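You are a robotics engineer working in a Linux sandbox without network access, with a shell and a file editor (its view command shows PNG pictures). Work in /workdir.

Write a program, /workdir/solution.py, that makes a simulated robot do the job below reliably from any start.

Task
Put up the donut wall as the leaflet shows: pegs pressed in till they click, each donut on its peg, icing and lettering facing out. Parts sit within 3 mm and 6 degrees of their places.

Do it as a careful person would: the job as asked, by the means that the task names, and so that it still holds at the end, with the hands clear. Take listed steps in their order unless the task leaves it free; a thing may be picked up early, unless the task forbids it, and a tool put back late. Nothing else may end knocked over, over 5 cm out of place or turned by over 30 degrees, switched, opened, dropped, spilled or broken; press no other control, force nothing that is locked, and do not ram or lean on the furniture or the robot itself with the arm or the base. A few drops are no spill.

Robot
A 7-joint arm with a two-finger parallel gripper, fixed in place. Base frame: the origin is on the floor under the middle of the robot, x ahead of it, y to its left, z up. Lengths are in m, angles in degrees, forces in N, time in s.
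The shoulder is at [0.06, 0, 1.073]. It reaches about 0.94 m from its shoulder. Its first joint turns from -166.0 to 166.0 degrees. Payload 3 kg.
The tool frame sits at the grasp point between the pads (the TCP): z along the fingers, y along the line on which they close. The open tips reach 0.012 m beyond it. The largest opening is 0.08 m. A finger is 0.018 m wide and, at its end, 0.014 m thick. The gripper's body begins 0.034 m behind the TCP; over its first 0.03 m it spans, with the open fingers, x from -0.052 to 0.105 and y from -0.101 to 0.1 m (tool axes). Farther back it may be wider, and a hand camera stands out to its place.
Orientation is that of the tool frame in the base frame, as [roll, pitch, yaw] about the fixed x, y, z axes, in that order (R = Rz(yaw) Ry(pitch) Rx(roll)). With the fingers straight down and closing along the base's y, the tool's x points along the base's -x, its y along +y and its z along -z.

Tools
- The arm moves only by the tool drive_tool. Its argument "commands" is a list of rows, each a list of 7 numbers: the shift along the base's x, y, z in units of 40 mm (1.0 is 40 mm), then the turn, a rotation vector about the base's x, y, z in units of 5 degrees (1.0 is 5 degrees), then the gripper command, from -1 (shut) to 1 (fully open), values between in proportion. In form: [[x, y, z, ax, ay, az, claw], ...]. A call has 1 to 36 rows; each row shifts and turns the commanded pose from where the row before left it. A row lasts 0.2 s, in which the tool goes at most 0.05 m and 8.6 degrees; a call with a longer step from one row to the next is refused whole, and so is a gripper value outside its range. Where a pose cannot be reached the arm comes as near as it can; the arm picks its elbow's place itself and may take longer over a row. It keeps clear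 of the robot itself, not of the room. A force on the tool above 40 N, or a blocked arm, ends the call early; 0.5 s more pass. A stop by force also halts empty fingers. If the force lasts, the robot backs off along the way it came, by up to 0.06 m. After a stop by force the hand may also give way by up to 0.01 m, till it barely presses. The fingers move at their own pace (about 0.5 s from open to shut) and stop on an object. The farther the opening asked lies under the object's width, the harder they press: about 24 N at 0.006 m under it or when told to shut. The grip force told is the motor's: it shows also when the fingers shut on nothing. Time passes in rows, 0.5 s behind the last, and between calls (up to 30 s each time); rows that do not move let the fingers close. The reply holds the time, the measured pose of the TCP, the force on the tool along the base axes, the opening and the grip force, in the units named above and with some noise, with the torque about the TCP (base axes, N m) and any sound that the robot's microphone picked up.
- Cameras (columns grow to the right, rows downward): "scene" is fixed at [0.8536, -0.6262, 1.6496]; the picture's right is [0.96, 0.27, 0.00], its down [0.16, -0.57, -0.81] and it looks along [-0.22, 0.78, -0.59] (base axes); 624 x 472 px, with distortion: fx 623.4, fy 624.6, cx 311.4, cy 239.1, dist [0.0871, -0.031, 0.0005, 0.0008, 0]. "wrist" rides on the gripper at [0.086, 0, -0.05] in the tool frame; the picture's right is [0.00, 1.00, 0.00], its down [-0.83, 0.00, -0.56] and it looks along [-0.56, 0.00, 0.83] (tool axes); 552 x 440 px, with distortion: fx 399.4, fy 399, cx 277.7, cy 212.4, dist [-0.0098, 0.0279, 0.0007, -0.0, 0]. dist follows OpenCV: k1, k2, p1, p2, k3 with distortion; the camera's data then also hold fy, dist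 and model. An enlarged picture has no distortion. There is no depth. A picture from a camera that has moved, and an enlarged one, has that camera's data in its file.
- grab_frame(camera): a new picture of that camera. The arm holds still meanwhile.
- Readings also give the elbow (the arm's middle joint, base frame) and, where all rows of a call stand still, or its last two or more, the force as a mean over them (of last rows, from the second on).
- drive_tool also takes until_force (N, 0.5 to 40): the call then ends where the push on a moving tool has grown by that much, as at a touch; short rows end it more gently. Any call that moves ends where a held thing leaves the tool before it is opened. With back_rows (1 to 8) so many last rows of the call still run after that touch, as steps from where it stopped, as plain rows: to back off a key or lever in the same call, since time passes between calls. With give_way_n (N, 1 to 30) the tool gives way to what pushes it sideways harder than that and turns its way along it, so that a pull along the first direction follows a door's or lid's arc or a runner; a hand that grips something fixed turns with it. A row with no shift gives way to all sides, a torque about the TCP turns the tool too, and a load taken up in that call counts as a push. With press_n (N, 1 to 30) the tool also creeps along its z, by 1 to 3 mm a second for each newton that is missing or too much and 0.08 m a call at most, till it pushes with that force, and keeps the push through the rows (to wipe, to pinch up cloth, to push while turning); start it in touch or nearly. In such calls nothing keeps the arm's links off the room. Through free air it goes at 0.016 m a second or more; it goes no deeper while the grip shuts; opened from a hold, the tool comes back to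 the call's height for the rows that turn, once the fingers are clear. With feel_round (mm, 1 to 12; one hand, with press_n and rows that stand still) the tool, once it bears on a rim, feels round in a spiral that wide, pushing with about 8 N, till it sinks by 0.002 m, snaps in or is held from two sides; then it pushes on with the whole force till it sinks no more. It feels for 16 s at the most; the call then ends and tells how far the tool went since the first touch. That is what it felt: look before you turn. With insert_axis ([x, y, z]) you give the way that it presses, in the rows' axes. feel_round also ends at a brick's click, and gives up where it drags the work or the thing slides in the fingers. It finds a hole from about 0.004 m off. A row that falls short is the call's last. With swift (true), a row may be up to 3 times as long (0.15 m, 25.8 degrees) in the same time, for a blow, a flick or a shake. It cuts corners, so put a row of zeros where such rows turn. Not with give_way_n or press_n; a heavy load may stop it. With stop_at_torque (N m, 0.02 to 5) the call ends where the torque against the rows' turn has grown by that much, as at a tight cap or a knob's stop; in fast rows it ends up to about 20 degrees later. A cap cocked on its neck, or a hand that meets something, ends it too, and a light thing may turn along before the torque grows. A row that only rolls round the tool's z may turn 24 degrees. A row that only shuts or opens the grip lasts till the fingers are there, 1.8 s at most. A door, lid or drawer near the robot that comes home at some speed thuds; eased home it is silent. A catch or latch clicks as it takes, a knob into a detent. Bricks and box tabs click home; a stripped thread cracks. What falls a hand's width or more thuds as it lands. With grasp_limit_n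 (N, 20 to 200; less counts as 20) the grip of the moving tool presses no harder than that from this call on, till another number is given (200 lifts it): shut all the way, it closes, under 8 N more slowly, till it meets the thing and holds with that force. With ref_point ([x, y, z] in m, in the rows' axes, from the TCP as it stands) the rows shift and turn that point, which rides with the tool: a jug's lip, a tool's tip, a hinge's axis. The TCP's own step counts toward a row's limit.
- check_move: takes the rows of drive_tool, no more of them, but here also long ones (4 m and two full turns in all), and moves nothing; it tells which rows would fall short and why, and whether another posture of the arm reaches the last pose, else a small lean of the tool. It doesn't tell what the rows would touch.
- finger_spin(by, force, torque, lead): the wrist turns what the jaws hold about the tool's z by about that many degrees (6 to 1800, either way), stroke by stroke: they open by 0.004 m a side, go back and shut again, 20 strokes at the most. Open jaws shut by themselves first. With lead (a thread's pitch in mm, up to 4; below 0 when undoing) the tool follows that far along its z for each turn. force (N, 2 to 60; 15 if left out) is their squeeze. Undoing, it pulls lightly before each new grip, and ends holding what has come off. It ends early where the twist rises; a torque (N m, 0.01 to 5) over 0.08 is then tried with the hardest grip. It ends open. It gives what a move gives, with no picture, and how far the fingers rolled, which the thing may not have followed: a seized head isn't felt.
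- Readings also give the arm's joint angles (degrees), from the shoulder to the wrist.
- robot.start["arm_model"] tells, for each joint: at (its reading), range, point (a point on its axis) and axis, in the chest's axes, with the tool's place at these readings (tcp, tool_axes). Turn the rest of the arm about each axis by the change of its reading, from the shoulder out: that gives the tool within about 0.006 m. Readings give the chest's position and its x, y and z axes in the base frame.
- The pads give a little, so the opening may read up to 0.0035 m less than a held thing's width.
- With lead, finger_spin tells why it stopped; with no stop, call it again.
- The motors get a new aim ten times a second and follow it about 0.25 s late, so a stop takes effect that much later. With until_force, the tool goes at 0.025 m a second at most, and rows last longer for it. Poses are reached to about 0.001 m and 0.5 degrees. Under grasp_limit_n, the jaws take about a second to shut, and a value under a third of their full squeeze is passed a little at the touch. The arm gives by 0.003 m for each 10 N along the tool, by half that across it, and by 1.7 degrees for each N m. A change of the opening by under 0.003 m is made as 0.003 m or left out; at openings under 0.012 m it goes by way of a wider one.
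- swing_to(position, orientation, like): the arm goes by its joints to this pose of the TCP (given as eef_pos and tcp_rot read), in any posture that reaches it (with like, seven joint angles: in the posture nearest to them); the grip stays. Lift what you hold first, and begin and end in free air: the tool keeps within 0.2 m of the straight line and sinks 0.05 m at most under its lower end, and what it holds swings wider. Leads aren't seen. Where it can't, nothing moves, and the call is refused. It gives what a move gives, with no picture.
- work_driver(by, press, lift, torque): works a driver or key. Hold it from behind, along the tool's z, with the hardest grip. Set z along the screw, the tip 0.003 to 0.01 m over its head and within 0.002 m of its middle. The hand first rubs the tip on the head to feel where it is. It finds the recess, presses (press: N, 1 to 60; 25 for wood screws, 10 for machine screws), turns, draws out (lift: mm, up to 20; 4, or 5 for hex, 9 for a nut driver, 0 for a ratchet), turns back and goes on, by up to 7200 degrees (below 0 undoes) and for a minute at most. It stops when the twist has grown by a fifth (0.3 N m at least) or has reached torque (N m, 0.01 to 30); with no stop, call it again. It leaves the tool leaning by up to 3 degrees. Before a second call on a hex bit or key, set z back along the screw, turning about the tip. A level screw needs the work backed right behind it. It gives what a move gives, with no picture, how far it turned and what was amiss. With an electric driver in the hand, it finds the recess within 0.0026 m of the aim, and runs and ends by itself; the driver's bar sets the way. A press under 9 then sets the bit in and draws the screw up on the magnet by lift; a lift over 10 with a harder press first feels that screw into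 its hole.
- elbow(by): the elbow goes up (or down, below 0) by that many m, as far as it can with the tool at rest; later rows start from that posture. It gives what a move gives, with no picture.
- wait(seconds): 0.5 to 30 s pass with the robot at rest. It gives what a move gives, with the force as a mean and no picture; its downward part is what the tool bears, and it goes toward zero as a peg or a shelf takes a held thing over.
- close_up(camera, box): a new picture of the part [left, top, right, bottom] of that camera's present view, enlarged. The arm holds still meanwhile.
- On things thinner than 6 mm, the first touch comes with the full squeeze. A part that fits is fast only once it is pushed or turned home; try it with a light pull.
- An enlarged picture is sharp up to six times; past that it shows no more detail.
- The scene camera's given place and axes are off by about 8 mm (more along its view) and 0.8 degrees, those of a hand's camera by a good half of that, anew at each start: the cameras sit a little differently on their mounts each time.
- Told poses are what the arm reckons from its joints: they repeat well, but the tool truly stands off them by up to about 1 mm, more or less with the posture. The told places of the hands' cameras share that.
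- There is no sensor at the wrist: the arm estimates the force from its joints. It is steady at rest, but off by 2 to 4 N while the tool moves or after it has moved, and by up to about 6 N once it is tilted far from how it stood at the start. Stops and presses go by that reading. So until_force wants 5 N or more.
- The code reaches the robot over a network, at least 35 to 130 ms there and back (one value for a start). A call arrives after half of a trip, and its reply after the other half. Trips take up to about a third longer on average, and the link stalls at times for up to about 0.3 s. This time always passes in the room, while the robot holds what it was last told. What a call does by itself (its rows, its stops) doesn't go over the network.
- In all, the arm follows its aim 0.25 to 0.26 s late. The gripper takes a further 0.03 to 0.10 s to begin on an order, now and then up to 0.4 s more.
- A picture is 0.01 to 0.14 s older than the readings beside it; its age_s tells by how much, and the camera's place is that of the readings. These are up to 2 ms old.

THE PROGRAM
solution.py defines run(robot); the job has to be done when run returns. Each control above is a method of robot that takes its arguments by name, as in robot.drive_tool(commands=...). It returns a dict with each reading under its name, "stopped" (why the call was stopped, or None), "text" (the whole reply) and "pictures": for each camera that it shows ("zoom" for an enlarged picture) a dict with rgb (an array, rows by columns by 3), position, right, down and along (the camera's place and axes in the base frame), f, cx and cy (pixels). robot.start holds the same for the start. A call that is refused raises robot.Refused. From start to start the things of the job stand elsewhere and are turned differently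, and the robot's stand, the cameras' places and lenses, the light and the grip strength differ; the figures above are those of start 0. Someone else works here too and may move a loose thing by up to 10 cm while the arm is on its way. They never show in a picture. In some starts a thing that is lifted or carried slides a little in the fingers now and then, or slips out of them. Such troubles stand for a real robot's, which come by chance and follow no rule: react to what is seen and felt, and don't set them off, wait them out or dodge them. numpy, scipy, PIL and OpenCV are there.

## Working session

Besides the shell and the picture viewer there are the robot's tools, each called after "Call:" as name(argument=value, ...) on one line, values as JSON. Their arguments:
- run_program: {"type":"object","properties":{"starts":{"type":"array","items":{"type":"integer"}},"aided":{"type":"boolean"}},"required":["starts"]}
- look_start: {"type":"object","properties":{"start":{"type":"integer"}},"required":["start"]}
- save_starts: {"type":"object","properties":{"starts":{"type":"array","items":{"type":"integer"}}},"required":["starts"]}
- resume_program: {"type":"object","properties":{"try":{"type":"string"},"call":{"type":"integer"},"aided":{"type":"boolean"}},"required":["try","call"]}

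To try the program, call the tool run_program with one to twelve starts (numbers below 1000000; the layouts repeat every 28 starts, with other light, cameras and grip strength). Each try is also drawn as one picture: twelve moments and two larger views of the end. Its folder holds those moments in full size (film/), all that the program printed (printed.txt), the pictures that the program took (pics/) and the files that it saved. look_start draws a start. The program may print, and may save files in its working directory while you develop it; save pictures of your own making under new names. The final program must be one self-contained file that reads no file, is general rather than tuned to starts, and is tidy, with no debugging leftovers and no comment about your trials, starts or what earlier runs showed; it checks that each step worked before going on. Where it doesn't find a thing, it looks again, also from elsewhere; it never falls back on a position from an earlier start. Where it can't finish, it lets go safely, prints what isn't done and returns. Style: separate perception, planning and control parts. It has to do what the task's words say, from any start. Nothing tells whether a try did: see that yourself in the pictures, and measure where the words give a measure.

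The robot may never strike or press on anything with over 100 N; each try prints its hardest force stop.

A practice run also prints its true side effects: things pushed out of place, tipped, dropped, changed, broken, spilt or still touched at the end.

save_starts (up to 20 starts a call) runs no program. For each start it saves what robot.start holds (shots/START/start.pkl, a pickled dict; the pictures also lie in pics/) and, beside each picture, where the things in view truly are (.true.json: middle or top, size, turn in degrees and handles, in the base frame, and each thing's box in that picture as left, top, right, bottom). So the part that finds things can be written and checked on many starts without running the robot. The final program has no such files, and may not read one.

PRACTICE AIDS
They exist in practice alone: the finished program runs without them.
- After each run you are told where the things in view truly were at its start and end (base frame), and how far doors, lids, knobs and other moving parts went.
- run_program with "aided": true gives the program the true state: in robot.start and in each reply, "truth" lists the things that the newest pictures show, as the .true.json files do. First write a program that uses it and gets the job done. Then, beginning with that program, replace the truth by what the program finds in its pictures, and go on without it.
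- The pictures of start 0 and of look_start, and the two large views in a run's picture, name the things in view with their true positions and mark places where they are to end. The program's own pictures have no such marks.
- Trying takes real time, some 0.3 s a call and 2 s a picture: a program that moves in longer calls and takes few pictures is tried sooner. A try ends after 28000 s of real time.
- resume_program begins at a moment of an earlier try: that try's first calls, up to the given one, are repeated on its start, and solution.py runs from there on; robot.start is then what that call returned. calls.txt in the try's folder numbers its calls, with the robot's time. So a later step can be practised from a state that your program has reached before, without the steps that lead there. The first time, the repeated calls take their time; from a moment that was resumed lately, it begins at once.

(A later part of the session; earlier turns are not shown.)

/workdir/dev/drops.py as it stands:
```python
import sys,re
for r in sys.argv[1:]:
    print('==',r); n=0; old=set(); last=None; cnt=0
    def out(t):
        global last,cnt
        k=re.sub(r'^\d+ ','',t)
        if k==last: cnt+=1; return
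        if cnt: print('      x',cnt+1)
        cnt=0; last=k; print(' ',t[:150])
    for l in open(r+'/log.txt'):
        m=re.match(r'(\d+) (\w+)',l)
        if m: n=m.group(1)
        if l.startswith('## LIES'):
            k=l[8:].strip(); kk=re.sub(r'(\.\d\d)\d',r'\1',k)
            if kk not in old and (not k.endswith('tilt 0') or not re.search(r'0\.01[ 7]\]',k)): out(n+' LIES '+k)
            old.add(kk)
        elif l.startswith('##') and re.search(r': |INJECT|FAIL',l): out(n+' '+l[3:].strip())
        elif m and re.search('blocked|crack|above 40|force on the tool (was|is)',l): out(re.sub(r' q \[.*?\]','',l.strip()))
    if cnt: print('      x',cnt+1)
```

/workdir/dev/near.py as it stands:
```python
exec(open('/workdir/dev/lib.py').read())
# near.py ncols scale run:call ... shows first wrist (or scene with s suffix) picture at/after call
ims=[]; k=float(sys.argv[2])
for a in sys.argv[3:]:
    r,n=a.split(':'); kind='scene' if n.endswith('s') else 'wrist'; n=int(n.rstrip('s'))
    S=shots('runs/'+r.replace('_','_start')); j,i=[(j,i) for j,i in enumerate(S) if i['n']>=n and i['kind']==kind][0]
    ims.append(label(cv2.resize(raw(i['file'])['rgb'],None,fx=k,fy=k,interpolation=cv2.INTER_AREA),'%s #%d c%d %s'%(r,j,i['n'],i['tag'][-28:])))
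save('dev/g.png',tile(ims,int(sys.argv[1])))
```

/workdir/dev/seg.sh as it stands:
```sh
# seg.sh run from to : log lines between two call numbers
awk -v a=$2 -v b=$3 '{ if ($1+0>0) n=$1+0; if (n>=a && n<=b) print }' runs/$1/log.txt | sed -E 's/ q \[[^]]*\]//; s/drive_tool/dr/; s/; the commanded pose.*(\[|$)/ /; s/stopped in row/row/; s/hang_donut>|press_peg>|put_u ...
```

Call:
run_program(starts=[23,24,26,27,40,43,45,46,49,50,55,25], aided=true)

```text
start 23: the program ran to its end; ended at 791 s after 551 calls; force stops 0; side effects: none; picture: runs/026_start23/film.png
truly, at the start (base frame, m): peg board middle [0.349, 0.802, 0.856], turned 50.0 degrees; donut sign middle [0.563, 0.454, 0.761], turned 134.0 degrees; pink ring donut middle [0.637, 0.33, 0.75], turned -142.0 degrees; brown ring donut middle [0.424, 0.469, 0.75], turned 4.0 degrees; white ring donut middle [0.791, 0.378, 0.755], turned 160.0 degrees; white ring donut middle [0.841, 0.278, 0.757], turned 70.0 degrees; pink ring donut middle [0.715, 0.271, 0.757], turned 39.0 degrees; brown ring donut middle [0.845, 0.145, 0.755], turned -105.0 degrees; donut peg middle [0.335, 0.582, 0.773], turned -20.0 degrees; donut peg middle [0.351, 0.628, 0.773], turned -20.0 degrees; donut peg middle [0.368, 0.673, 0.773], turned -20.0 degrees; donut peg middle [0.38, 0.566, 0.773], turned -20.0 degrees; donut peg middle [0.396, 0.611, 0.773], turned -20.0 degrees; donut peg middle [0.413, 0.656, 0.773], turned -20.0 degrees
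truly, at the end (base frame, m): peg board middle [0.626, 0.534, 0.856], turned -45.0 degrees; donut sign middle [0.624, 0.533, 0.969], turned -45.0 degrees; pink ring donut middle [0.55, 0.577, 0.903], turned -46.0 degrees; brown ring donut middle [0.61, 0.517, 0.902], turned 111.0 degrees; white ring donut middle [0.668, 0.456, 0.903], turned -44.0 degrees; white ring donut middle [0.55, 0.578, 0.828], turned -46.0 degrees; pink ring donut middle [0.609, 0.518, 0.828], turned 133.0 degrees; brown ring donut middle [0.669, 0.457, 0.828], turned 136.0 degrees; donut peg middle [0.669, 0.457, 0.905], turned 135.0 degrees; donut peg middle [0.609, 0.517, 0.905], turned 135.0 degrees; donut peg middle [0.549, 0.577, 0.905], turned 136.0 degrees; donut peg middle [0.67, 0.457, 0.83], turned 134.0 degrees; donut peg middle [0.61, 0.518, 0.83], turned 136.0 degrees; donut peg middle [0.55, 0.578, 0.83], turned -128.0 degrees; marble foot middle [0.629, 0.537, 0.756], turned -45.0 degrees; peg holder middle [0.372, 0.62, 0.748], turned -21.0 degrees

start 24: the program crashed; ended at 104 s after 60 calls; force stops 0; side effects: none; picture: runs/026_start24/film.png
truly, at the start (base frame, m): peg board middle [0.198, 0.814, 0.856], turned 57.0 degrees; donut sign middle [0.342, 0.576, 0.761], turned -90.0 degrees; pink ring donut middle [0.521, 0.313, 0.757], turned -45.0 degrees; brown ring donut middle [0.691, 0.289, 0.757], turned 7.0 degrees; white ring donut middle [0.73, 0.452, 0.757], turned -106.0 degrees; white ring donut middle [0.778, 0.31, 0.757], turned 24.0 degrees; pink ring donut middle [0.628, 0.394, 0.757], turned 97.0 degrees; brown ring donut middle [0.466, 0.409, 0.75], turned 171.0 degrees; donut peg middle [0.181, 0.658, 0.773],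 turned -52.0 degrees; donut peg middle [0.219, 0.687, 0.773], turned -52.0 degrees; donut peg middle [0.257, 0.716, 0.773], turned -52.0 degrees; donut peg middle [0.21, 0.62, 0.773], turned -52.0 degrees; donut peg middle [0.248, 0.649, 0.773], turned -52.0 degrees; donut peg middle [0.286, 0.678, 0.773], turned -52.0 degrees
truly, at the end (base frame, m): peg board middle [0.198, 0.814, 0.856], turned 57.0 degrees; donut sign middle [0.342, 0.576, 0.761], turned -90.0 degrees; pink ring donut middle [0.521, 0.313, 0.757], turned -45.0 degrees; brown ring donut middle [0.691, 0.289, 0.757], turned 7.0 degrees; white ring donut middle [0.73, 0.452, 0.757], turned -106.0 degrees; white ring donut middle [0.778, 0.31, 0.757], turned 24.0 degrees; pink ring donut middle [0.628, 0.394, 0.757], turned 97.0 degrees; brown ring donut middle [0.466, 0.409, 0.75], turned 171.0 degrees; donut peg middle [0.181, 0.658, 0.773], turned -52.0 degrees; donut peg middle [0.219, 0.687, 0.773], turned -52.0 degrees; donut peg middle [0.257, 0.716, 0.773], turned -52.0 degrees; donut peg middle [0.21, 0.62, 0.773], turned -52.0 degrees; donut peg middle [0.248, 0.649, 0.773], turned -52.0 degrees; donut peg middle [0.286, 0.678, 0.773], turned -52.0 degrees
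Traceback (most recent call last):
  File "solution.py", line 2597, in run
    json.dump(dict(foot=job.foot.tolist()),open('state.json','w'))
                        ^^^^^^^^^^^^^^^
AttributeError: 'NoneType' object has no attribute 'tolist'

start 26: the program ran to its end; ended at 748 s after 511 calls; force stops 0; side effects: none; picture: runs/026_start26/film.png
truly, at the start (base frame, m): peg board middle [0.14, 0.753, 0.856], turned 46.0 degrees; donut sign middle [0.384, 0.752, 0.761], turned 32.0 degrees; pink ring donut middle [0.472, 0.377, 0.75], turned 144.0 degrees; brown ring donut middle [0.293, 0.437, 0.75], turned 47.0 degrees; white ring donut middle [0.733, 0.343, 0.757], turned -170.0 degrees; white ring donut middle [0.724, 0.174, 0.75], turned -122.0 degrees; pink ring donut middle [0.427, 0.228, 0.75], turned 43.0 degrees; brown ring donut middle [0.58, 0.323, 0.757], turned -4.0 degrees; donut peg middle [0.146, 0.567, 0.773], turned -17.0 degrees; donut peg middle [0.161, 0.613, 0.773], turned -17.0 degrees; donut peg middle [0.175, 0.658, 0.773], turned -17.0 degrees; donut peg middle [0.192, 0.552, 0.773], turned -17.0 degrees; donut peg middle [0.206, 0.598, 0.773], turned -17.0 degrees; donut peg middle [0.221, 0.644, 0.773], turned -17.0 degrees
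truly, at the end (base frame, m): peg board middle [0.485, 0.533, 0.856], turned -45.0 degrees; donut sign middle [0.484, 0.533, 0.969], turned -45.0 degrees; pink ring donut middle [0.47, 0.518, 0.828], turned -46.0 degrees; brown ring donut middle [0.469, 0.517, 0.903], turned 126.0 degrees; white ring donut middle [0.409, 0.578, 0.828], turned -46.0 degrees; white ring donut middle [0.529, 0.457, 0.903], turned -45.0 degrees; pink ring donut middle [0.408, 0.577, 0.903], turned -36.0 degrees; brown ring donut middle [0.529, 0.457, 0.828], turned 136.0 degrees; donut peg middle [0.409, 0.578, 0.831], turned 135.0 degrees; donut peg middle [0.408, 0.577, 0.905], turned 134.0 degrees; donut peg middle [0.529, 0.457, 0.906], turned 135.0 degrees; donut peg middle [0.529, 0.457, 0.831], turned 136.0 degrees; donut peg middle [0.469, 0.517, 0.831], turned 136.0 degrees; donut peg middle [0.469, 0.517, 0.905], turned 59.0 degrees; marble foot middle [0.488, 0.537, 0.756], turned -45.0 degrees; peg holder middle [0.183, 0.605, 0.748], turned -17.0 degrees

start 27: the program ran to its end; ended at 888 s after 620 calls; force stops 0; side effects: none; picture: runs/026_start27/film.png
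truly, at the start (base frame, m): peg board middle [0.286, 0.83, 0.856], turned 37.0 degrees; donut sign middle [0.376, 0.465, 0.761], turned 68.0 degrees; pink ring donut middle [0.636, 0.093, 0.75], turned 141.0 degrees; brown ring donut middle [0.551, 0.267, 0.75], turned 51.0 degrees; white ring donut middle [0.8, 0.355, 0.757], turned 60.0 degrees; white ring donut middle [0.904, 0.219, 0.75], turned 56.0 degrees; pink ring donut middle [0.756, 0.067, 0.754], turned -47.0 degrees; brown ring donut middle [0.457, 0.39, 0.75], turned 176.0 degrees; donut peg middle [0.297, 0.654, 0.773], turned -67.0 degrees; donut peg middle [0.341, 0.673, 0.773], turned -67.0 degrees; donut peg middle [0.386, 0.692, 0.773], turned -67.0 degrees; donut peg middle [0.316, 0.61, 0.773], turned -67.0 degrees; donut peg middle [0.36, 0.629, 0.773], turned -67.0 degrees; donut peg middle [0.404, 0.648, 0.773], turned -67.0 degrees
truly, at the end (base frame, m): peg board middle [0.589, 0.499, 0.856], turned -45.0 degrees; donut sign middle [0.588, 0.498, 0.969], turned -45.0 degrees; pink ring donut middle [0.513, 0.542, 0.903], turned -46.0 degrees; brown ring donut middle [0.634, 0.423, 0.828], turned 131.0 degrees; white ring donut middle [0.632, 0.422, 0.902], turned -34.0 degrees; white ring donut middle [0.514, 0.544, 0.828], turned 137.0 degrees; pink ring donut middle [0.574, 0.484, 0.828], turned 148.0 degrees; brown ring donut middle [0.574, 0.483, 0.902], turned -44.0 degrees; donut peg middle [0.513, 0.543, 0.905], turned -128.0 degrees; donut peg middle [0.633, 0.422, 0.905], turned -46.0 degrees; donut peg middle [0.573, 0.482, 0.905], turned 135.0 degrees; donut peg middle [0.514, 0.543, 0.83], turned -126.0 degrees; donut peg middle [0.574, 0.483, 0.83], turned 139.0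 degrees; donut peg middle [0.634, 0.423, 0.83], turned 134.0 degrees; marble foot middle [0.594, 0.502, 0.756], turned -45.0 degrees; peg holder middle [0.351, 0.652, 0.748], turned -67.0 degrees

start 40: the program ran to its end; ended at 629 s after 428 calls; force stops 0; side effects: none; picture: runs/026_start40/film.png
truly, at the start (base frame, m): peg board middle [0.045, 0.64, 0.856], turned 63.0 degrees; donut sign middle [0.358, 0.709, 0.761], turned 112.0 degrees; pink ring donut middle [0.494, 0.098, 0.756], turned -144.0 degrees; brown ring donut middle [0.556, 0.237, 0.757], turned -49.0 degrees; white ring donut middle [0.564, 0.333, 0.754], turned 54.0 degrees; white ring donut middle [0.423, 0.211, 0.754], turned 71.0 degrees; pink ring donut middle [0.719, 0.194, 0.756], turned 42.0 degrees; brown ring donut middle [0.655, 0.29, 0.757], turned -156.0 degrees; donut peg middle [0.111, 0.446, 0.773], turned -26.0 degrees; donut peg middle [0.132, 0.489, 0.773], turned -26.0 degrees; donut peg middle [0.153, 0.533, 0.773], turned -26.0 degrees; donut peg middle [0.155, 0.425, 0.773], turned -26.0 degrees; donut peg middle [0.176, 0.468, 0.773], turned -26.0 degrees; donut peg middle [0.197, 0.512, 0.773], turned -26.0 degrees; board holder middle [0.045, 0.64, 0.757], turned -27.0 degrees; peg holder middle [0.154, 0.479, 0.748], turned -26.0 degrees
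truly, at the end (base frame, m): peg board middle [0.414, 0.463, 0.856], turned -45.0 degrees; donut sign middle [0.414, 0.462, 0.969], turned -45.0 degrees; pink ring donut middle [0.338, 0.507, 0.903], turned -57.0 degrees; brown ring donut middle [0.397, 0.446, 0.902], turned 140.0 degrees; white ring donut middle [0.338, 0.507, 0.828], turned 134.0 degrees; white ring donut middle [0.458, 0.386, 0.903], turned 134.0 degrees; pink ring donut middle [0.398, 0.446, 0.828], turned -45.0 degrees; brown ring donut middle [0.458, 0.387, 0.828], turned -47.0 degrees; donut peg middle [0.398, 0.446, 0.905], turned 136.0 degrees; donut peg middle [0.458, 0.386, 0.905], turned 135.0 degrees; donut peg middle [0.338, 0.507, 0.905], turned -127.0 degrees; donut peg middle [0.458, 0.387, 0.83], turned 134.0 degrees; donut peg middle [0.398, 0.447, 0.83], turned 137.0 degrees; donut peg middle [0.338, 0.507, 0.831], turned 36.0 degrees; marble foot middle [0.417, 0.467, 0.756], turned -45.0 degrees; peg holder middle [0.154, 0.478, 0.748], turned -26.0 degrees

start 43: the program ran to its end; ended at 2348 s after 1316 calls; force stops 0; side effects: none; picture: runs/026_start43/film.png
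truly, at the start (base frame, m): peg board middle [0.18, 0.762, 0.856], turned 27.0 degrees; donut sign middle [0.038, 0.79, 0.761], turned 38.0 degrees; pink ring donut middle [0.466, 0.376, 0.75], turned 45.0 degrees; brown ring donut middle [0.587, 0.344, 0.756], turned -130.0 degrees; white ring donut middle [0.596, 0.162, 0.757], turned 123.0 degrees; white ring donut middle [0.692, 0.347, 0.757], turned -13.0 degrees; pink ring donut middle [0.629, 0.081, 0.75], turned 125.0 degrees; brown ring donut middle [0.711, 0.194, 0.756], turned 167.0 degrees; donut peg middle [0.206, 0.618, 0.773], turned -34.0 degrees; donut peg middle [0.233, 0.658, 0.773], turned -34.0 degrees; donut peg middle [0.259, 0.698, 0.773], turned -34.0 degrees; donut peg middle [0.246, 0.591, 0.773], turned -34.0 degrees; donut peg middle [0.272, 0.631, 0.773], turned -34.0 degrees; donut peg middle [0.299, 0.671, 0.773], turned -34.0 degrees; peg holder middle [0.252, 0.645, 0.748], turned -34.0 degrees; board holder middle [0.18, 0.762, 0.757], turned -63.0 degrees
truly, at the end (base frame, m): peg board middle [0.483, 0.533, 0.856], turned -45.0 degrees; donut sign middle [0.48, 0.531, 0.969], turned -45.0 degrees; pink ring donut middle [0.406, 0.576, 0.902], turned 131.0 degrees; brown ring donut middle [0.465, 0.516, 0.902], turned 136.0 degrees; white ring donut middle [0.526, 0.457, 0.902], turned 100.0 degrees; white ring donut middle [0.408, 0.577, 0.827], turned 134.0 degrees; pink ring donut middle [0.467, 0.516, 0.827], turned -67.0 degrees; brown ring donut middle [0.527, 0.458, 0.827], turned -49.0 degrees; donut peg middle [0.466, 0.516, 0.905], turned 135.0 degrees; donut peg middle [0.525, 0.456, 0.905], turned 134.0 degrees; donut peg middle [0.406, 0.576, 0.905],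 turned -116.0 degrees; donut peg middle [0.527, 0.458, 0.83], turned 140.0 degrees; donut peg middle [0.468, 0.517, 0.83], turned 144.0 degrees; donut peg middle [0.407, 0.577, 0.83], turned 120.0 degrees; marble foot middle [0.488, 0.537, 0.756], turned -45.0 degrees; peg holder middle [0.252, 0.643, 0.748], turned -34.0 degrees

start 45: the program ran to its end; ended at 713 s after 505 calls; force stops 0; side effects: none; picture: runs/026_start45/film.png
truly, at the start (base frame, m): peg board middle [0.42, 0.651, 0.856], turned 64.0 degrees; donut sign middle [0.497, 0.526, 0.761], turned -6.0 degrees; pink ring donut middle [0.897, -0.009, 0.755], turned -47.0 degrees; brown ring donut middle [0.616, 0.206, 0.75], turned -105.0 degrees; white ring donut middle [0.762, 0.06, 0.757], turned 116.0 degrees; white ring donut middle [0.829, -0.138, 0.75], turned 155.0 degrees; pink ring donut middle [0.558, 0.134, 0.75], turned -140.0 degrees; brown ring donut middle [0.809, -0.029, 0.757], turned -104.0 degrees; donut peg middle [0.418, 0.313, 0.773], turned -56.0 degrees; donut peg middle [0.458, 0.34, 0.773], turned -56.0 degrees; donut peg middle [0.497, 0.367, 0.773], turned -56.0 degrees; donut peg middle [0.445, 0.274, 0.773], turned -56.0 degrees; donut peg middle [0.485, 0.301, 0.773], turned -56.0 degrees; donut peg middle [0.524, 0.328, 0.773], turned -56.0 degrees; peg holder middle [0.471, 0.321, 0.748], turned -56.0 degrees; marble foot middle [0.7, 0.325, 0.756], turned -45.0 degrees
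truly, at the end (base frame, m): peg board middle [0.697, 0.321, 0.856], turned -45.0 degrees; donut sign middle [0.696, 0.32, 0.969], turned -45.0 degrees; pink ring donut middle [0.681, 0.305, 0.828], turned 132.0 degrees; brown ring donut middle [0.681, 0.305, 0.903], turned 135.0 degrees; white ring donut middle [0.741, 0.244, 0.903], turned -45.0 degrees; white ring donut middle [0.621, 0.364, 0.828], turned 150.0 degrees; pink ring donut middle [0.621, 0.365, 0.903], turned -51.0 degrees; brown ring donut middle [0.741, 0.244, 0.828], turned 137.0 degrees; donut peg middle [0.621, 0.365, 0.83], turned 135.0 degrees; donut peg middle [0.62, 0.364, 0.905], turned 135.0 degrees; donut peg middle [0.741, 0.244, 0.905], turned 135.0 degrees; donut peg middle [0.681, 0.304, 0.905], turned 46.0 degrees; donut peg middle [0.681, 0.305, 0.83], turned 134.0 degrees; donut peg middle [0.741, 0.245, 0.83], turned 133.0 degrees; marble foot middle [0.7, 0.325, 0.756], turned -45.0 degrees; peg holder middle [0.471, 0.32, 0.748], turned -56.0 degrees

start 46: the program ran to its end; ended at 796 s after 569 calls; force stops 2, the hardest at 74 N; side effects: none; picture: runs/026_start46/film.png
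truly, at the start (base frame, m): peg board middle [0.177, 0.671, 0.856], turned 26.0 degrees; donut sign middle [0.514, 0.336, 0.761], turned -41.0 degrees; pink ring donut middle [0.485, 0.235, 0.75], turned 17.0 degrees; brown ring donut middle [0.62, 0.046, 0.752], turned -148.0 degrees; white ring donut middle [0.73, 0.212, 0.757], turned -34.0 degrees; white ring donut middle [0.839, 0.258, 0.755], turned 19.0 degrees; pink ring donut middle [0.408, 0.419, 0.75], turned 29.0 degrees; brown ring donut middle [0.713, 0.114, 0.757], turned 146.0 degrees; donut peg middle [0.221, 0.458, 0.773], turned -30.0 degrees; donut peg middle [0.245, 0.5, 0.773], turned -30.0 degrees; donut peg middle [0.268, 0.542, 0.773], turned -30.0 degrees; donut peg middle [0.263, 0.434, 0.773], turned -30.0 degrees; donut peg middle [0.286, 0.476, 0.773], turned -30.0 degrees; donut peg middle [0.31, 0.518, 0.773], turned -30.0 degrees; peg holder middle [0.266, 0.488, 0.748], turned -30.0 degrees; board holder middle [0.177, 0.671, 0.757], turned -64.0 degrees
truly, at the end (base frame, m): peg board middle [0.52, 0.498, 0.856], turned -45.0 degrees; donut sign middle [0.518, 0.498, 0.969], turned -45.0 degrees; pink ring donut middle [0.443, 0.542, 0.903], turned -39.0 degrees; brown ring donut middle [0.504, 0.483, 0.903], turned -50.0 degrees; white ring donut middle [0.564, 0.422, 0.903], turned 135.0 degrees; white ring donut middle [0.444, 0.543, 0.828], turned -45.0 degrees; pink ring donut middle [0.504, 0.482, 0.828], turned 135.0 degrees; brown ring donut middle [0.564, 0.423, 0.828], turned -45.0 degrees; donut peg middle [0.444, 0.543, 0.831], turned 135.0 degrees; donut peg middle [0.564, 0.422, 0.905], turned 142.0 degrees; donut peg middle [0.503, 0.482, 0.905], turned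 135.0 degrees; donut peg middle [0.443, 0.542, 0.905], turned -48.0 degrees; donut peg middle [0.564, 0.422, 0.831], turned 134.0 degrees; donut peg middle [0.504, 0.482, 0.831], turned -106.0 degrees; marble foot middle [0.523, 0.502, 0.756], turned -45.0 degrees; peg holder middle [0.266, 0.491, 0.748], turned -29.0 degrees

start 49: the program ran to its end; ended at 635 s after 437 calls; force stops 0; side effects: none; picture: runs/026_start49/film.png
truly, at the start (base frame, m): peg board middle [0.203, 0.766, 0.856], turned 57.0 degrees; donut sign middle [0.324, 0.537, 0.761], turned 10.0 degrees; pink ring donut middle [0.668, 0.3, 0.757], turned -147.0 degrees; brown ring donut middle [0.442, 0.446, 0.75], turned 101.0 degrees; white ring donut middle [0.753, 0.4, 0.757], turned -10.0 degrees; white ring donut middle [0.834, 0.299, 0.757], turned 150.0 degrees; pink ring donut middle [0.591, 0.138, 0.75], turned -135.0 degrees; brown ring donut middle [0.782, 0.226, 0.756], turned -110.0 degrees; donut peg middle [0.246, 0.666, 0.773], turned -43.0 degrees; donut peg middle [0.278, 0.702, 0.773], turned -43.0 degrees; donut peg middle [0.311, 0.737, 0.773], turned -43.0 degrees; donut peg middle [0.281, 0.634, 0.773], turned -43.0 degrees; donut peg middle [0.314, 0.669, 0.773], turned -43.0 degrees; donut peg middle [0.346, 0.704, 0.773], turned -43.0 degrees
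truly, at the end (base frame, m): peg board middle [0.555, 0.535, 0.856], turned -45.0 degrees; donut sign middle [0.554, 0.534, 0.969], turned -45.0 degrees; pink ring donut middle [0.539, 0.518, 0.828], turned -47.0 degrees; brown ring donut middle [0.538, 0.518, 0.903], turned -42.0 degrees; white ring donut middle [0.598, 0.458, 0.903], turned -47.0 degrees; white ring donut middle [0.479, 0.579, 0.828], turned -46.0 degrees; pink ring donut middle [0.477, 0.578, 0.903], turned 138.0 degrees; brown ring donut middle [0.599, 0.458, 0.828], turned -45.0 degrees; donut peg middle [0.538, 0.518, 0.906], turned 135.0 degrees; donut peg middle [0.598, 0.458, 0.906], turned -45.0 degrees; donut peg middle [0.478, 0.578, 0.906], turned -133.0 degrees; donut peg middle [0.539, 0.518, 0.83], turned -124.0 degrees; donut peg middle [0.599, 0.458, 0.83], turned 134.0 degrees; donut peg middle [0.479, 0.579, 0.83], turned 69.0 degrees; marble foot middle [0.559, 0.537, 0.756], turned -45.0 degrees; slate platter middle [0.706, 0.29, 0.743], turned -47.0 degrees

start 50: the program ran to its end; ended at 682 s after 452 calls; force stops 0; side effects: none; picture: runs/026_start50/film.png
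truly, at the start (base frame, m): peg board middle [0.728, 0.265, 0.856], turned 21.0 degrees; donut sign middle [0.879, 0.068, 0.761], turned 150.0 degrees; pink ring donut middle [0.703, -0.316, 0.75], turned -91.0 degrees; brown ring donut middle [0.614, -0.292, 0.75], turned -71.0 degrees; white ring donut middle [0.723, -0.471, 0.757], turned 19.0 degrees; white ring donut middle [0.683, -0.573, 0.754], turned -90.0 degrees; pink ring donut middle [0.617, -0.415, 0.757], turned -68.0 degrees; brown ring donut middle [0.602, -0.119, 0.75], turned -165.0 degrees; donut peg middle [0.64, 0.124, 0.773], turned -67.0 degrees; donut peg middle [0.684, 0.142, 0.773], turned -67.0 degrees; donut peg middle [0.728, 0.161, 0.773], turned -67.0 degrees; donut peg middle [0.659, 0.079, 0.773], turned -67.0 degrees; donut peg middle [0.703, 0.098, 0.773], turned -67.0 degrees; donut peg middle [0.747, 0.117, 0.773], turned -67.0 degrees
truly, at the end (base frame, m): peg board middle [0.819, -0.166, 0.856], turned -90.0 degrees; donut sign middle [0.817, -0.165, 0.969], turned -90.0 degrees; pink ring donut middle [0.797, -0.166, 0.828], turned 93.0 degrees; brown ring donut middle [0.797, -0.251, 0.827], turned 90.0 degrees; white ring donut middle [0.795, -0.251, 0.903], turned -87.0 degrees; white ring donut middle [0.798, -0.081, 0.828], turned -93.0 degrees; pink ring donut middle [0.796, -0.081, 0.903], turned 89.0 degrees; brown ring donut middle [0.795, -0.166, 0.903], turned -94.0 degrees; donut peg middle [0.796, -0.166, 0.905], turned 90.0 degrees; donut peg middle [0.796, -0.251, 0.905], turned 90.0 degrees; donut peg middle [0.796, -0.081, 0.905], turned 90.0 degrees; donut peg middle [0.797, -0.251, 0.83], turned 85.0 degrees; donut peg middle [0.797, -0.166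, 0.83], turned 89.0 degrees; donut peg middle [0.797, -0.081, 0.83], turned -2.0 degrees; marble foot middle [0.825, -0.165, 0.756], turned -90.0 degrees; peg holder middle [0.693, 0.122, 0.748], turned -67.0 degrees

start 55: the program ran to its end; ended at 799 s after 543 calls; force stops 0; side effects: none; picture: runs/026_start55/film.png
truly, at the start (base frame, m): peg board middle [0.287, 0.83, 0.856], turned 37.0 degrees; donut sign middle [0.376, 0.465, 0.761], turned 68.0 degrees; pink ring donut middle [0.636, 0.092, 0.75], turned 141.0 degrees; brown ring donut middle [0.551, 0.267, 0.75], turned 51.0 degrees; white ring donut middle [0.8, 0.355, 0.757], turned 60.0 degrees; white ring donut middle [0.904, 0.219, 0.75], turned 56.0 degrees; pink ring donut middle [0.756, 0.067, 0.754], turned -47.0 degrees; brown ring donut middle [0.457, 0.39, 0.75], turned 176.0 degrees; donut peg middle [0.297, 0.654, 0.773], turned -67.0 degrees; donut peg middle [0.342, 0.673, 0.773], turned -67.0 degrees; donut peg middle [0.386, 0.692, 0.773], turned -67.0 degrees; donut peg middle [0.316, 0.61, 0.773], turned -67.0 degrees; donut peg middle [0.36, 0.629, 0.773], turned -67.0 degrees; donut peg middle [0.405, 0.648, 0.773], turned -67.0 degrees
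truly, at the end (base frame, m): peg board middle [0.59, 0.498, 0.856], turned -45.0 degrees; donut sign middle [0.589, 0.497, 0.969], turned -45.0 degrees; pink ring donut middle [0.515, 0.542, 0.903], turned -48.0 degrees; brown ring donut middle [0.634, 0.422, 0.828], turned 130.0 degrees; white ring donut middle [0.633, 0.42, 0.903], turned -39.0 degrees; white ring donut middle [0.515, 0.543, 0.828], turned -35.0 degrees; pink ring donut middle [0.575, 0.483, 0.828], turned -53.0 degrees; brown ring donut middle [0.574, 0.481, 0.903], turned -44.0 degrees; donut peg middle [0.514, 0.541, 0.905], turned -152.0 degrees; donut peg middle [0.634, 0.421, 0.905], turned -45.0 degrees; donut peg middle [0.574, 0.482, 0.905], turned 135.0 degrees; donut peg middle [0.514, 0.542, 0.83], turned -140.0 degrees; donut peg middle [0.575, 0.482, 0.83], turned 138.0 degrees; donut peg middle [0.635, 0.422, 0.83], turned 134.0 degrees; marble foot middle [0.594, 0.502, 0.756], turned -45.0 degrees; peg holder middle [0.352, 0.651, 0.748], turned -67.0 degrees

start 25: the program ran to its end; ended at 867 s after 566 calls; force stops 0; side effects: none; picture: runs/026_start25/film.png
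truly, at the start (base frame, m): peg board middle [0.226, 0.761, 0.856], turned 20.0 degrees; donut sign middle [0.512, 0.738, 0.761], turned -76.0 degrees; pink ring donut middle [0.392, 0.41, 0.75], turned -43.0 degrees; brown ring donut middle [0.816, 0.144, 0.754], turned -57.0 degrees; white ring donut middle [0.714, 0.037, 0.757], turned 168.0 degrees; white ring donut middle [0.754, 0.203, 0.757], turned -48.0 degrees; pink ring donut middle [0.338, 0.352, 0.75], turned -163.0 degrees; brown ring donut middle [0.877, 0.22, 0.75], turned 43.0 degrees; donut peg middle [0.313, 0.543, 0.773], turned -44.0 degrees; donut peg middle [0.346, 0.577, 0.773], turned -44.0 degrees; donut peg middle [0.38, 0.612, 0.773], turned -44.0 degrees; donut peg middle [0.348, 0.509, 0.773], turned -44.0 degrees; donut peg middle [0.381, 0.544, 0.773], turned -44.0 degrees; donut peg middle [0.414, 0.579, 0.773], turned -44.0 degrees; peg holder middle [0.364, 0.561, 0.748], turned -44.0 degrees; marble foot middle [0.559, 0.467, 0.756], turned -45.0 degrees
truly, at the end (base frame, m): peg board middle [0.555, 0.462, 0.856], turned -45.0 degrees; donut sign middle [0.553, 0.461, 0.969], turned -45.0 degrees; pink ring donut middle [0.539, 0.446, 0.827], turned 140.0 degrees; brown ring donut middle [0.538, 0.445, 0.902], turned -49.0 degrees; white ring donut middle [0.597, 0.385, 0.902], turned -46.0 degrees; white ring donut middle [0.479, 0.506, 0.827], turned 137.0 degrees; pink ring donut middle [0.477, 0.505, 0.903], turned -46.0 degrees; brown ring donut middle [0.599, 0.387, 0.827], turned -43.0 degrees; donut peg middle [0.479, 0.506, 0.829], turned 136.0 degrees; donut peg middle [0.538, 0.446, 0.905], turned 135.0 degrees; donut peg middle [0.598, 0.385, 0.905],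 turned 146.0 degrees; donut peg middle [0.599, 0.386, 0.83], turned 137.0 degrees; donut peg middle [0.539, 0.446, 0.83], turned 133.0 degrees; donut peg middle [0.478, 0.506, 0.905], turned -42.0 degrees; marble foot middle [0.559, 0.467, 0.756], turned -45.0 degrees; peg holder middle [0.364, 0.559, 0.748], turned -44.0 degrees
```

```bash
cd /workdir; python dev/score.py runs/026_start{23,26,27,40,43,45,46,49,50,55,25}; python dev/notes.py 'LIES|: |FAIL|located|lay out|^lean' runs/026_start{23,24,26,27,40,45,46,49,50,55,25} | cut -c1-220; python dev/drops.py runs/026_start43
```

```text
026_start23 foot moved 1.2 | board [-0.  0. -0.] tilt 91 | sign [-2.  1. -0.] t1
     [ p92 d92 y-1 out-0.7 z-2.0] [ p93 d93 y-24 out-0.7 z-3.0] [ p92 d92 y1 out1.4 z-2.0] [ p92 d92 y-1 out0.0 z-2.0] [ p91 d91 y-2 out0.7 z-2.0] [ p92 d92 y1 out0.7 z-2.0]
026_start26 foot moved 0.4 | board [-1. -1. -0.] tilt 90 | sign [-2.  0. -0.] t0
     [ p92 d92 y9 out0.0 z-2.0] [ p92 d92 y-9 out0.0 z-2.0] [ p91 d91 y-0 out0.0 z-3.0] [ p91 d91 y-1 out0.0 z-3.0] [ p91 d91 y-1 out-1.4 z-3.0] [ p91 d91 y1 out0.0 z-3.0]
026_start27 foot moved 1.1 | board [-2.  1. -0.] tilt 91 | sign [-3.  1. -0.] t1
     [ p92 d92 y-1 out0.7 z-2.0] [ p92 d92 y1 out-1.4 z-3.0] [ p94 d94 y11 out0.7 z-3.0] [ p92 d92 y2 out-0.7 z-2.0] [ p92 d92 y13 out-0.7 z-2.0] [ p92 d92 y-4 out0.0 z-2.0]
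026_start40 foot moved 1.9 | board [-1. -1. -0.] tilt 90 | sign [-2. -1. -0.] t0
     [ p92 d92 y-12 out0.0 z-2.0] [ p92 d92 y5 out0.7 z-3.0] [ p92 d92 y-1 out0.0 z-2.0] [ p91 d91 y-1 out0.0 z-3.0] [ p92 d92 y0 out0.7 z-2.0] [ p92 d92 y-2 out0.0 z-2.0]
026_start43 foot moved 1.4 | board [-2.  1. -0.] tilt 92 | sign [-6.  2. -0.] t2
     [ p93 d93 y-5 out0.0 z-3.0] [ p94 d94 y0 out0.7 z-3.0] [ p92 d92 y-36 out-1.4 z-3.0] [ p94 d94 y-2 out-0.7 z-3.0] [ p94 d94 y-23 out1.4 z-3.0] [ p93 d93 y-5 out0.0 z-3.0]
026_start45 foot moved 0.5 | board [-1. -1. -0.] tilt 91 | sign [-2. -1. -0.] t1
     [ p93 d93 y-6 out-1.4 z-2.0] [ p92 d92 y0 out-0.7 z-2.0] [ p93 d93 y0 out0.0 z-2.0] [ p92 d92 y15 out0.7 z-2.0] [ p92 d92 y-3 out0.0 z-2.0] [ p92 d92 y2 out0.7 z-2.0]
026_start46 foot moved 0.7 | board [-1. -1. -0.] tilt 91 | sign [-2.  1. -0.] t1
     [ p92 d92 y6 out0.0 z-2.0] [ p92 d92 y-5 out-1.4 z-2.0] [ p92 d92 y-0 out0.0 z-2.0] [ p91 d91 y-0 out0.0 z-3.0] [ p91 d91 y-0 out0.0 z-3.0] [ p91 d91 y-0 out-0.7 z-3.0]
026_start49 foot moved 1.6 | board [-0.  1. -0.] tilt 90 | sign [-2.  1. -0.] t0
     [ p91 d91 y3 out0.7 z-3.0] [ p91 d91 y3 out0.0 z-3.0] [ p91 d91 y-2 out0.0 z-3.0] [ p91 d91 y-1 out0.0 z-2.0] [ p92 d92 y-2 out0.0 z-2.0] [ p91 d91 y-0 out0.0 z-2.0]
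026_start50 foot moved 0.8 | board [-2. -1. -0.] tilt 91 | sign [-4. -0. -0.] t1
     [ p92 d92 y-1 out0.0 z-2.0] [ p92 d92 y-4 out1.0 z-2.0] [ p92 d92 y3 out1.0 z-2.0] [ p92 d92 y-3 out-1.0 z-2.0] [ p92 d92 y3 out0.0 z-2.0] [ p93 d93 y0 out0.0 z-3.0]
026_start55 foot moved 1.3 | board [-2.  0. -0.] tilt 91 | sign [-3.  0. -0.] t1
     [ p92 d92 y-3 out-1.4 z-2.0] [ p92 d92 y1 out0.7 z-2.0] [ p92 d92 y6 out1.4 z-2.0] [ p92 d92 y10 out-1.4 z-2.0] [ p92 d91 y-8 out-0.7 z-2.0] [ p92 d92 y-5 out0.7 z-2.0]
026_start25 foot moved 2.6 | board [-2. -1. -0.] tilt 91 | sign [-4.  0. -0.] t1
     [ p92 d92 y-1 out1.4 z-2.0] [ p93 d93 y-4 out0.7 z-3.0] [ p93 d93 y-1 out0.7 z-3.0] [ p94 d94 y2 out0.0 z-2.0] [ p93 d93 y5 out0.0 z-3.0] [ p92 d92 y2 out-0.7 z-3.0]
== runs/026_start23
  272 hang_donut: the donut is not where it was
  353 lay out 1.45 [-0.4067  0.     -0.9135  0.0046] [0.2588 0.     0.9659 0.0167]
  379 hang_donut: the donut had to be laid out first
  396 drive_tool  t 582 p [0.5171, 0.4114, 0.8052] F [-0.8, -0.5, -1.2] op 0.0503 g 0.1 stopped in row 5: the held thing left the tool; the commanded pose is
  400 hang_donut: it slipped out of the fingers
  402 LIES brown ring d [-0.123 -0.428  0.015] tilt 12
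== runs/026_start24
  29 find_the_foot: the marble foot was not found
  60 find_the_foot: the marble foot was not found
== runs/026_start26
  208 hang_donut: the donut is not where it was
  257 swing_to  t 392 p [0.4172, 0.4617, 0.9191] F [5.0, -0.3, 0.3] op 0.0498 g 0.0 the held thing left the tool; the commanded pose is now the measured o ['heard: thud']
  261 hang_donut: it slipped out of the fingers
  285 located [0.1484 0.7772 0.7474] [(0.0, (-0.0))]
  299 located [0.3649 0.5226 0.7661] [((0.53), (0.52))]
  302 lay out 1.2999999999999998 [ 0.9511  0.     -0.309   0.0006] [-0.5    0.     0.866  0.021]
  326 hang_donut: the donut had to be laid out first
== runs/026_start27
  230 located [0.6357 0.0935 0.7517] [((0.82), (0.86))]
  277 hang_donut: it slipped out of the fingers
  279 LIES pink ring do [-0.184 -0.424  0.014] tilt 9
  434 lay out 2.8214702036396506 [ 0.5878  0.     -0.809   0.0065] [-0.2588  0.      0.9659  0.0167]
  461 hang_donut: the donut had to be laid out first
== runs/026_start40
  401 drive_tool {'grasp_limit_n': 20} t 587 p [0.6557, 0.2889, 0.7604] F [1.0, 1.6, 1.5] op 0.0506 g 0.1 stopped in row 1: the held thing left the tool; the commanded pose
== runs/026_start45
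  50 put_up_board: the board did not go into the slot
  283 drive_tool {'grasp_limit_n': 20} t 411 p [0.6166, 0.2061, 0.7538] F [0.5, -1.2, 1.3] op 0.0508 g 0.1 stopped in row 1: the held thing left the tool; the commanded pos
== runs/026_start46
  81 drive_tool  t 113 p [0.262, 0.4344, 0.8654] F [0.4, -0.4, -1.1] op 0.0000 g 20.5 stopped in row 2: the held thing left the tool; the commanded pose is
  81 press_peg: it slipped out of the fingers
  83 LIES brown ring d [-0.26  -0.388  0.012] tilt 5
  83 LIES white ring d [ 0.045 -0.398  0.015] tilt 11
  150 drive_tool  t 216 p [0.3914, 0.4925, 0.8351] F [-4.4, -3.7, -1.1] op 0.0112 g 25.5 stopped in row 3: the force on the tool passed its limit at 54 N (the
  150 press_peg: the arm did not get to where it was sent
  236 located [0.2624 0.4365 0.7574] [((0.81), (0.36)), ((0.84), (0.32))]
  336 drive_tool {'grasp_limit_n': 20} t 486 p [0.7295, 0.2128, 0.7606] F [-0.1, 0.5, -0.5] op 0.0502 g 0.2 stopped in row 1: the held thing left the tool; the commanded po
  401 lay out 4.083654695435602 [-0.4067  0.     -0.9135  0.0073] [0.     0.     1.     0.0139]
  428 hang_donut: the donut had to be laid out first
  488 hang_donut: it slipped out of the fingers
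  540 drive_tool {'grasp_limit_n': 20} t 756 p [0.7123, 0.1148, 0.7601] F [-0.5, -0.9, -0.6] op 0.0499 g 0.1 stopped in row 1: the held thing left the tool; the commanded p
== runs/026_start49
  223 located [0.5925 0.1377 0.75  ] [((0.88), (0.87))]
== runs/026_start50
  216 drive_tool {'grasp_limit_n': 20} t 335 p [0.6161, -0.4143, 0.7628] F [2.2, -0.5, 3.6] op 0.0433 g 9.7 stopped in row 1: the held thing left the tool; the commanded po
  312 lay out 1.5895991547145574 [ 0.7431  0.     -0.6691  0.0033] [-0.2588  0.      0.9659  0.0176]
  338 hang_donut: the donut had to be laid out first
== runs/026_start55
  359 lay out 5.383333333333334 [ 0.5878  0.     -0.809   0.0065] [-0.2588  0.      0.9659  0.0167]
  391 hang_donut: the donut had to be laid out first
== runs/026_start25
  75 drive_tool  t 117 p [0.4934, 0.3001, 0.8228] F [-0.5, 0.4, 2.0] op 0.0000 g 18.7 stopped in row 6: the held thing left the tool; the commanded pose is
  75 put_up_sign: it slipped out of the fingers
  77 LIES donut sign [-0.212 -0.091  0.01 ] tilt 90
  77 LIES brown ring d [-0.047 -0.408  0.014] tilt 8
  85 located [0.4673 0.2298 0.7499] [((0.96), (0.85))]
  107 put_up_sign: the sign had to be set down anew first
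  115 located [0.4333 0.3523 0.8045] [((0.99), (0.8))]
  346 drive_tool {'grasp_limit_n': 20} t 549 p [0.7133, 0.0348, 0.7616] F [-0.7, 0.1, 1.1] op 0.0503 g 0.1 stopped in row 1: the held thing left the tool; the commanded pos
  449 lay out 1.888737487429946 [-0.4067  0.     -0.9135  0.0073] [0.     0.     1.     0.0139]
  473 hang_donut: the donut had to be laid out first
  479 hang_donut: the donut is not where it was
== runs/026_start43
  33 put_up_board: it slipped out of the fingers
  35 LIES donut sign [-0.137  0.498  0.021] tilt 0
  35 LIES brown ring d [-0.064 -0.206  0.016] tilt 15
  35 LIES brown ring d [-0.083 -0.4    0.016] tilt 16
  60 put_up_board: the board did not go into the slot
      x 2
  433 hang_donut: the donut is not where it was
  523 drive_tool  t 808 p [0.5227, 0.4514, 0.8333] F [0.5, 0.0, 0.0] op 0.0507 g 1.5 stopped in row 4: the arm was blocked (hand on something outside); 
  523 hang_donut: the arm did not get to where it was sent
  524 drive_tool {'until_force': 15} t 812 p [0.5206, 0.4493, 0.8333] F [1.0, 0.4, 0.4] op 0.0507 g 1.5 stopped in row 3: the arm was blocked; the comma
  595 hang_donut: no brown donut was found
      x 3
  752 move_donut: the fingers missed the donut
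  771 move_donut: the hung donut is out of reach
  878 hang_donut: no brown donut was found
      x 6
```

```bash
cd /workdir && grep -H "## lean" runs/026_start*/log.txt | sed 's/runs.026_start//; s/.log.txt:## lean//' | awk '{a[$1]=a[$1]" "$2} END{for(k in a) print k, a[k]}'; sh dev/seg.sh 026_start46 138 160 210; sh dev/seg.sh 026_start43 28 36 200;  sh dev/seg.sh 026_start43 512 530 200; grep -n "def find_foot" -B28 -A32 src/b2_things.py
```

```text
23  -0.27 -0.35 -0.55
25  -0.29 -0.91 -1.29 -0.88
26  -0.45 -0.5
27  -0.95 -1.25 -0.28 -0.33 -0.81
40  -0.45 -0.5
43  -0.93 -1.0 -0.66 1.31 -1.91 -1.95 -1.94
45  -0.67 -0.73 -0.8 -1.02 -0.71
46  -0.44 -0.47 -0.58
49  -0.43 -0.49
50  -0.87 -0.97 -1.04
55  -0.31 -0.35 -0.42 -0.67
138 dr {'until_force': 8} t 202 p [0.2432, 0.4993, 0.7897] F [0.8, 0.6, 0.3] op 0.0303 g 0.1  
139 dr  t 202 p [0.2434, 0.4993, 0.7899] F [0.7, 0.5, 0.3] op 0.0303 g 0.1  
140 dr {'grasp_limit_n': 200} t 203 p [0.2434, 0.4993, 0.7902] F [0.5, 0.4, 0.9] op 0.0114 g 26.1  
141 dr  t 205 p [0.2431, 0.4991, 0.8102] F [-1.2, 0.2, -1.3] op 0.0114 g 25.7  
142 dr  t 206 p [0.2432, 0.4993, 0.8655] F [-0.7, -0.7, -1.5] op 0.0114 g 26.0  
143 swing_to  t 208 p [0.2187, 0.5103, 0.8887] F [-0.5, 0.0, -1.1] op 0.0114 g 26.1  
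144 swing_to  t 210 p [0.292, 0.4661, 0.8594] F [-2.5, -1.0, 1.2] op 0.0114 g 26.3  
145 swing_to  t 211 p [0.3878, 0.4508, 0.8647] F [-1.6, -1.6, 2.3] op 0.0114 g 26.0  
146 swing_to  t 213 p [0.3845, 0.4773, 0.8851] F [-2.0, -3.0, 0.8] op 0.0113 g 26.0  
147 swing_to  t 214 p [0.3892, 0.4866, 0.8464] F [-2.2, -3.2, 2.8] op 0.0113 g 26.1 the force on the tool passed its limit at 74 N (the readings are from  
148 swing_to  t 215 p [0.39, 0.4893, 0.8367] F [1.7, -1.5, 28.7] op 0.0113 g 25.8  
149 PIC #29 press_peg
## wall [-1.3  0.3  0.2] [-0.5  0.8 -0.4]
150 dr  t 216 p [0.3914, 0.4925, 0.8351] F [-4.4, -3.7, -1.1] op 0.0112 g 25.5 row 3: the force on the tool passed its limit at 54 N (the  
## press_peg: the arm did not get to where it was sent
151 swing_to  t 217 p [0.4243, 0.4385, 0.8555] F [-2.9, -2.3, 2.0] op 0.0112 g 25.9  
152 swing_to  t 220 p [0.4331, 0.3558, 0.8435] F [0.1, -0.1, 2.5] op 0.0111 g 26.1  
153 swing_to  t 222 p [0.3735, 0.3867, 0.846] F [0.1, -0.2, -0.3] op 0.0111 g 25.9  
154 swing_to  t 223 p [0.3148, 0.4636, 0.8517] F [-0.3, -0.2, -0.6] op 0.0111 g 26.3  
155 swing_to  t 225 p [0.2444, 0.4986, 0.8403] F [-0.4, -0.4, -1.7] op 0.0111 g 25.6  
156 dr  t 226 p [0.2438, 0.499, 0.8203] F [-0.1, 0.0, -1.8] op 0.0111 g 25.5  
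157 dr {'until_force': 6} t 228 p [0.2448, 0.4992, 0.7903] F [0.3, -0.2, -0.4] op 0.0111 g 25.8 row 7: the force on the tool changed by as much as was aske 
158 dr {'grasp_limit_n': 200} t 229 p [0.2448, 0.4991, 0.7902] F [0.2, -0.2, -1.1] op 0.0330 g 0.1  
159 dr  t 230 p [0.2443, 0.4984, 0.85] F [-1.2, 0.6, -1.7] op 0.0330 g 0.2  
160 swing_to  t 231 p [0.231, 0.4745, 0.9322] F [-0.5, 0.6, -0.4] op 0.0330 g 0.2  
28 PIC #11 board>take_board
29 dr  t 42 p [0.1825, 0.7609, 0.9677] F [-0.1, 1.0, 0.5] op 0.0499 g 0.0  
30 dr {'until_force': 8} t 44 p [0.1824, 0.7609, 0.9374] F [1.1, 0.1, 1.0] op 0.0499 g 0.1  
31 dr  t 45 p [0.1823, 0.7609, 0.9376] F [1.1, 0.1, 1.0] op 0.0499 g 0.0  
32 dr {'grasp_limit_n': 200} t 46 p [0.1822, 0.7612, 0.9377] F [-0.2, -0.1, 2.0] op 0.0120 g 24.8  
33 dr  t 48 p [0.1829, 0.7608, 0.9863] F [-0.4, 0.2, -1.4] op 0.0000 g 19.3 row 7: the held thing left the tool 
## board: it slipped out of the fingers
34 wait {'seconds': 2} t 50 p [0.1827, 0.7609, 0.9861] F [-0.6, 0.1, -1.2] op 0.0000 g 18.9  
35 PIC #12 
## LIES donut sign [-0.137  0.498  0.021] tilt 0
## LIES pink ring do [-0.127 -0.098  0.01 ] tilt 0
## LIES brown ring d [-0.064 -0.206  0.016] tilt 15
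## LIES brown ring d [-0.083 -0.4    0.016] tilt 16
36 PIC #13 
512 wait {'seconds': 0.5} t 788 p [0.7116, 0.1911, 0.7586] F [2.2, -0.6, 0.3] op 0.0510 g 2.0  
## clasp 0.051 [2.1, 2.0, 2.8, 2.0]
513 PIC #97 take_donut>clasp
514 dr  t 790 p [0.7123, 0.191, 0.8182] F [1.5, -0.6, -1.4] op 0.0507 g 1.1  
515 swing_to  t 795 p [0.6264, 0.2968, 0.8445] F [2.6, 0.4, -1.0] op 0.0506 g 1.1  
516 swing_to  t 798 p [0.5128, 0.3934, 0.9218] F [1.1, -0.1, 2.4] op 0.0507 g 1.9  
517 swing_to  t 800 p [0.4809, 0.4056, 0.831] F [0.5, 0.4, 2.3] op 0.0507 g 1.6  
518 PIC #98 hang_donut
## slid [-1.3 -7.7 11.4] 0.58
## wall [ 0.6  1.  -1.7] [-0.5  1.2 -0.4]
519 dr  t 803 p [0.4929, 0.4219, 0.8321] F [0.7, -0.2, 1.1] op 0.0506 g 0.7  
520 dr  t 804 p [0.4929, 0.4217, 0.8332] F [0.8, -0.1, 0.4] op 0.0506 g 1.4  
521 dr  t 806 p [0.5227, 0.4516, 0.8319] F [0.5, -1.2, -0.2] op 0.0506 g 1.6  
522 PIC #99 release_donut
## slid [-2.9 -7.2 18.4] 0.52
523 dr  t 808 p [0.5227, 0.4514, 0.8333] F [0.5, 0.0, 0.0] op 0.0507 g 1.5 row 4: the arm was blocked (hand on something outside); the 
## hang_donut: the arm did not get to where it was sent
524 dr {'until_force': 15} t 812 p [0.5206, 0.4493, 0.8333] F [1.0, 0.4, 0.4] op 0.0507 g 1.5 row 3: the arm was blocked 
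525 swing_to  t 816 p [0.3429, 0.4012, 0.9071] F [0.8, 2.9, 0.3] op 0.0501 g 0.0  
526 swing_to  t 817 p [0.3473, 0.3907, 0.9051] F [1.3, 1.6, -0.2] op 0.0501 g 0.2  
527 swing_to  t 818 p [0.6029, 0.3344, 0.8855] F [0.1, 0.7, -1.6] op 0.0501 g 0.1  
528 swing_to  t 820 p [0.7114, 0.1906, 0.8084] F [-0.4, 1.6, -1.0] op 0.0501 g 0.1  
529 dr  t 821 p [0.7115, 0.1909, 0.789] F [1.2, 0.4, -0.5] op 0.0501 g 0.0  
530 dr {'until_force': 6} t 824 p [0.7115, 0.1915, 0.7573] F [1.8, 0.3, 3.4] op 0.0502 g 0.2  
1-# ------------------------------------------------------------------------------------------------
2-# Perception: the foot, and the camera's calibration on it
3-# ------------------------------------------------------------------------------------------------
4-FLAT = np.array([0.01, 0.01, 0, 0, 0, 5.0])
5-
6-
7-def foot_outline(_eye):
8-    slot = polygon(rectangle(SLOT, FOOT[2], SLOT_X), LIGHT, 0.004)
9-    slot[:, 2] *= -1
10-    return np.concatenate([polygon(rectangle(FOOT, FOOT[2]), LIGHT), slot])
11-
12-
13:def find_foot(picture):
14-    """The foot, known by its dark slot between two bright bands, or None."""
15-    plan = Plan(picture, ground(picture, TABLE_Z + FOOT[2]), 0.5, 0.003)
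16-
17-    def score(mean):
18-        steps = [mean(0, (side * 0.012, side * 0.05), y) - mean(0, (-0.004, 0.004), y)
19-                 for side in (-1, 1) for y in ((-0.13, -0.045), (-0.045, 0.045), (0.045, 0.13))]
20-        for side in (-1, 1):
21-            end = (side * 0.133, side * 0.143)
22-            steps.append(mean(0, (-0.004, 0.004), end) - mean(0, (-0.004, 0.004), (side * 0.112, side * 0.128)))
23-            steps.append(mean(0, (-0.05, 0.05), end) - mean(0, (-0.05, 0.05), (side * 0.148, side * 0.163)) + 0.15)
24-        return (mean(-1, (-0.05, 0.05), (-0.163, 0.163)) > 0.995) * np.min(steps, 0)
25-
26-    strength, frame = plan.search([np.log(plan.light + 3)], score, 2.0)
27-    if strength < 0.25:
28-        return None
29-    if frame[:2, 0] @ place(frame)[:2] < 0:
30-        frame = frame @ turn(Z, 180)
31-    frame, support, _ = fit([picture], foot_outline, frame @ shift(-SLOT_X, 0, -FOOT[2]), FLAT + [0, 0, 0.004, 0, 0, 0])
32-    return standing(*place(frame)[:2], heading(frame[:, 0])) if support > 0.7 else None
33-
34-
35-def shows_foot(picture, foot):
36-    """Whether the picture agrees with this pose of the foot."""
37-    if picture.shows(carry(foot, foot_outline(picture.eye)[:, 0]), rim=10).sum() < 20:
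38-        return True
39-    return fit([picture], foot_outline, foot, [0.003, 0.003, 0.001, 0, 0, 0.3], 0.005)[1] > 0.35
40-
41-
42-def white_balance(pictures, foot):
43-    """The gains that make the marble a neutral light grey."""
44-    spots = carry(foot, grid(np.r_[-0.06:-0.015:0.004, 0.012:0.06:0.004], np.r_[-0.13:0.13:0.004], [FOOT[2]]))
45-    colours = np.concatenate([p.sample(p.project(spots), p.raw)[p.shows(spots)] for p in pictures])
```

```bash
cd /workdir && python dev/near.py 3 0.8 026_24:2 026_24:5 026_24:14 026_46:83s 026_46:146 026_43:35s
```

```text
(no output)
```

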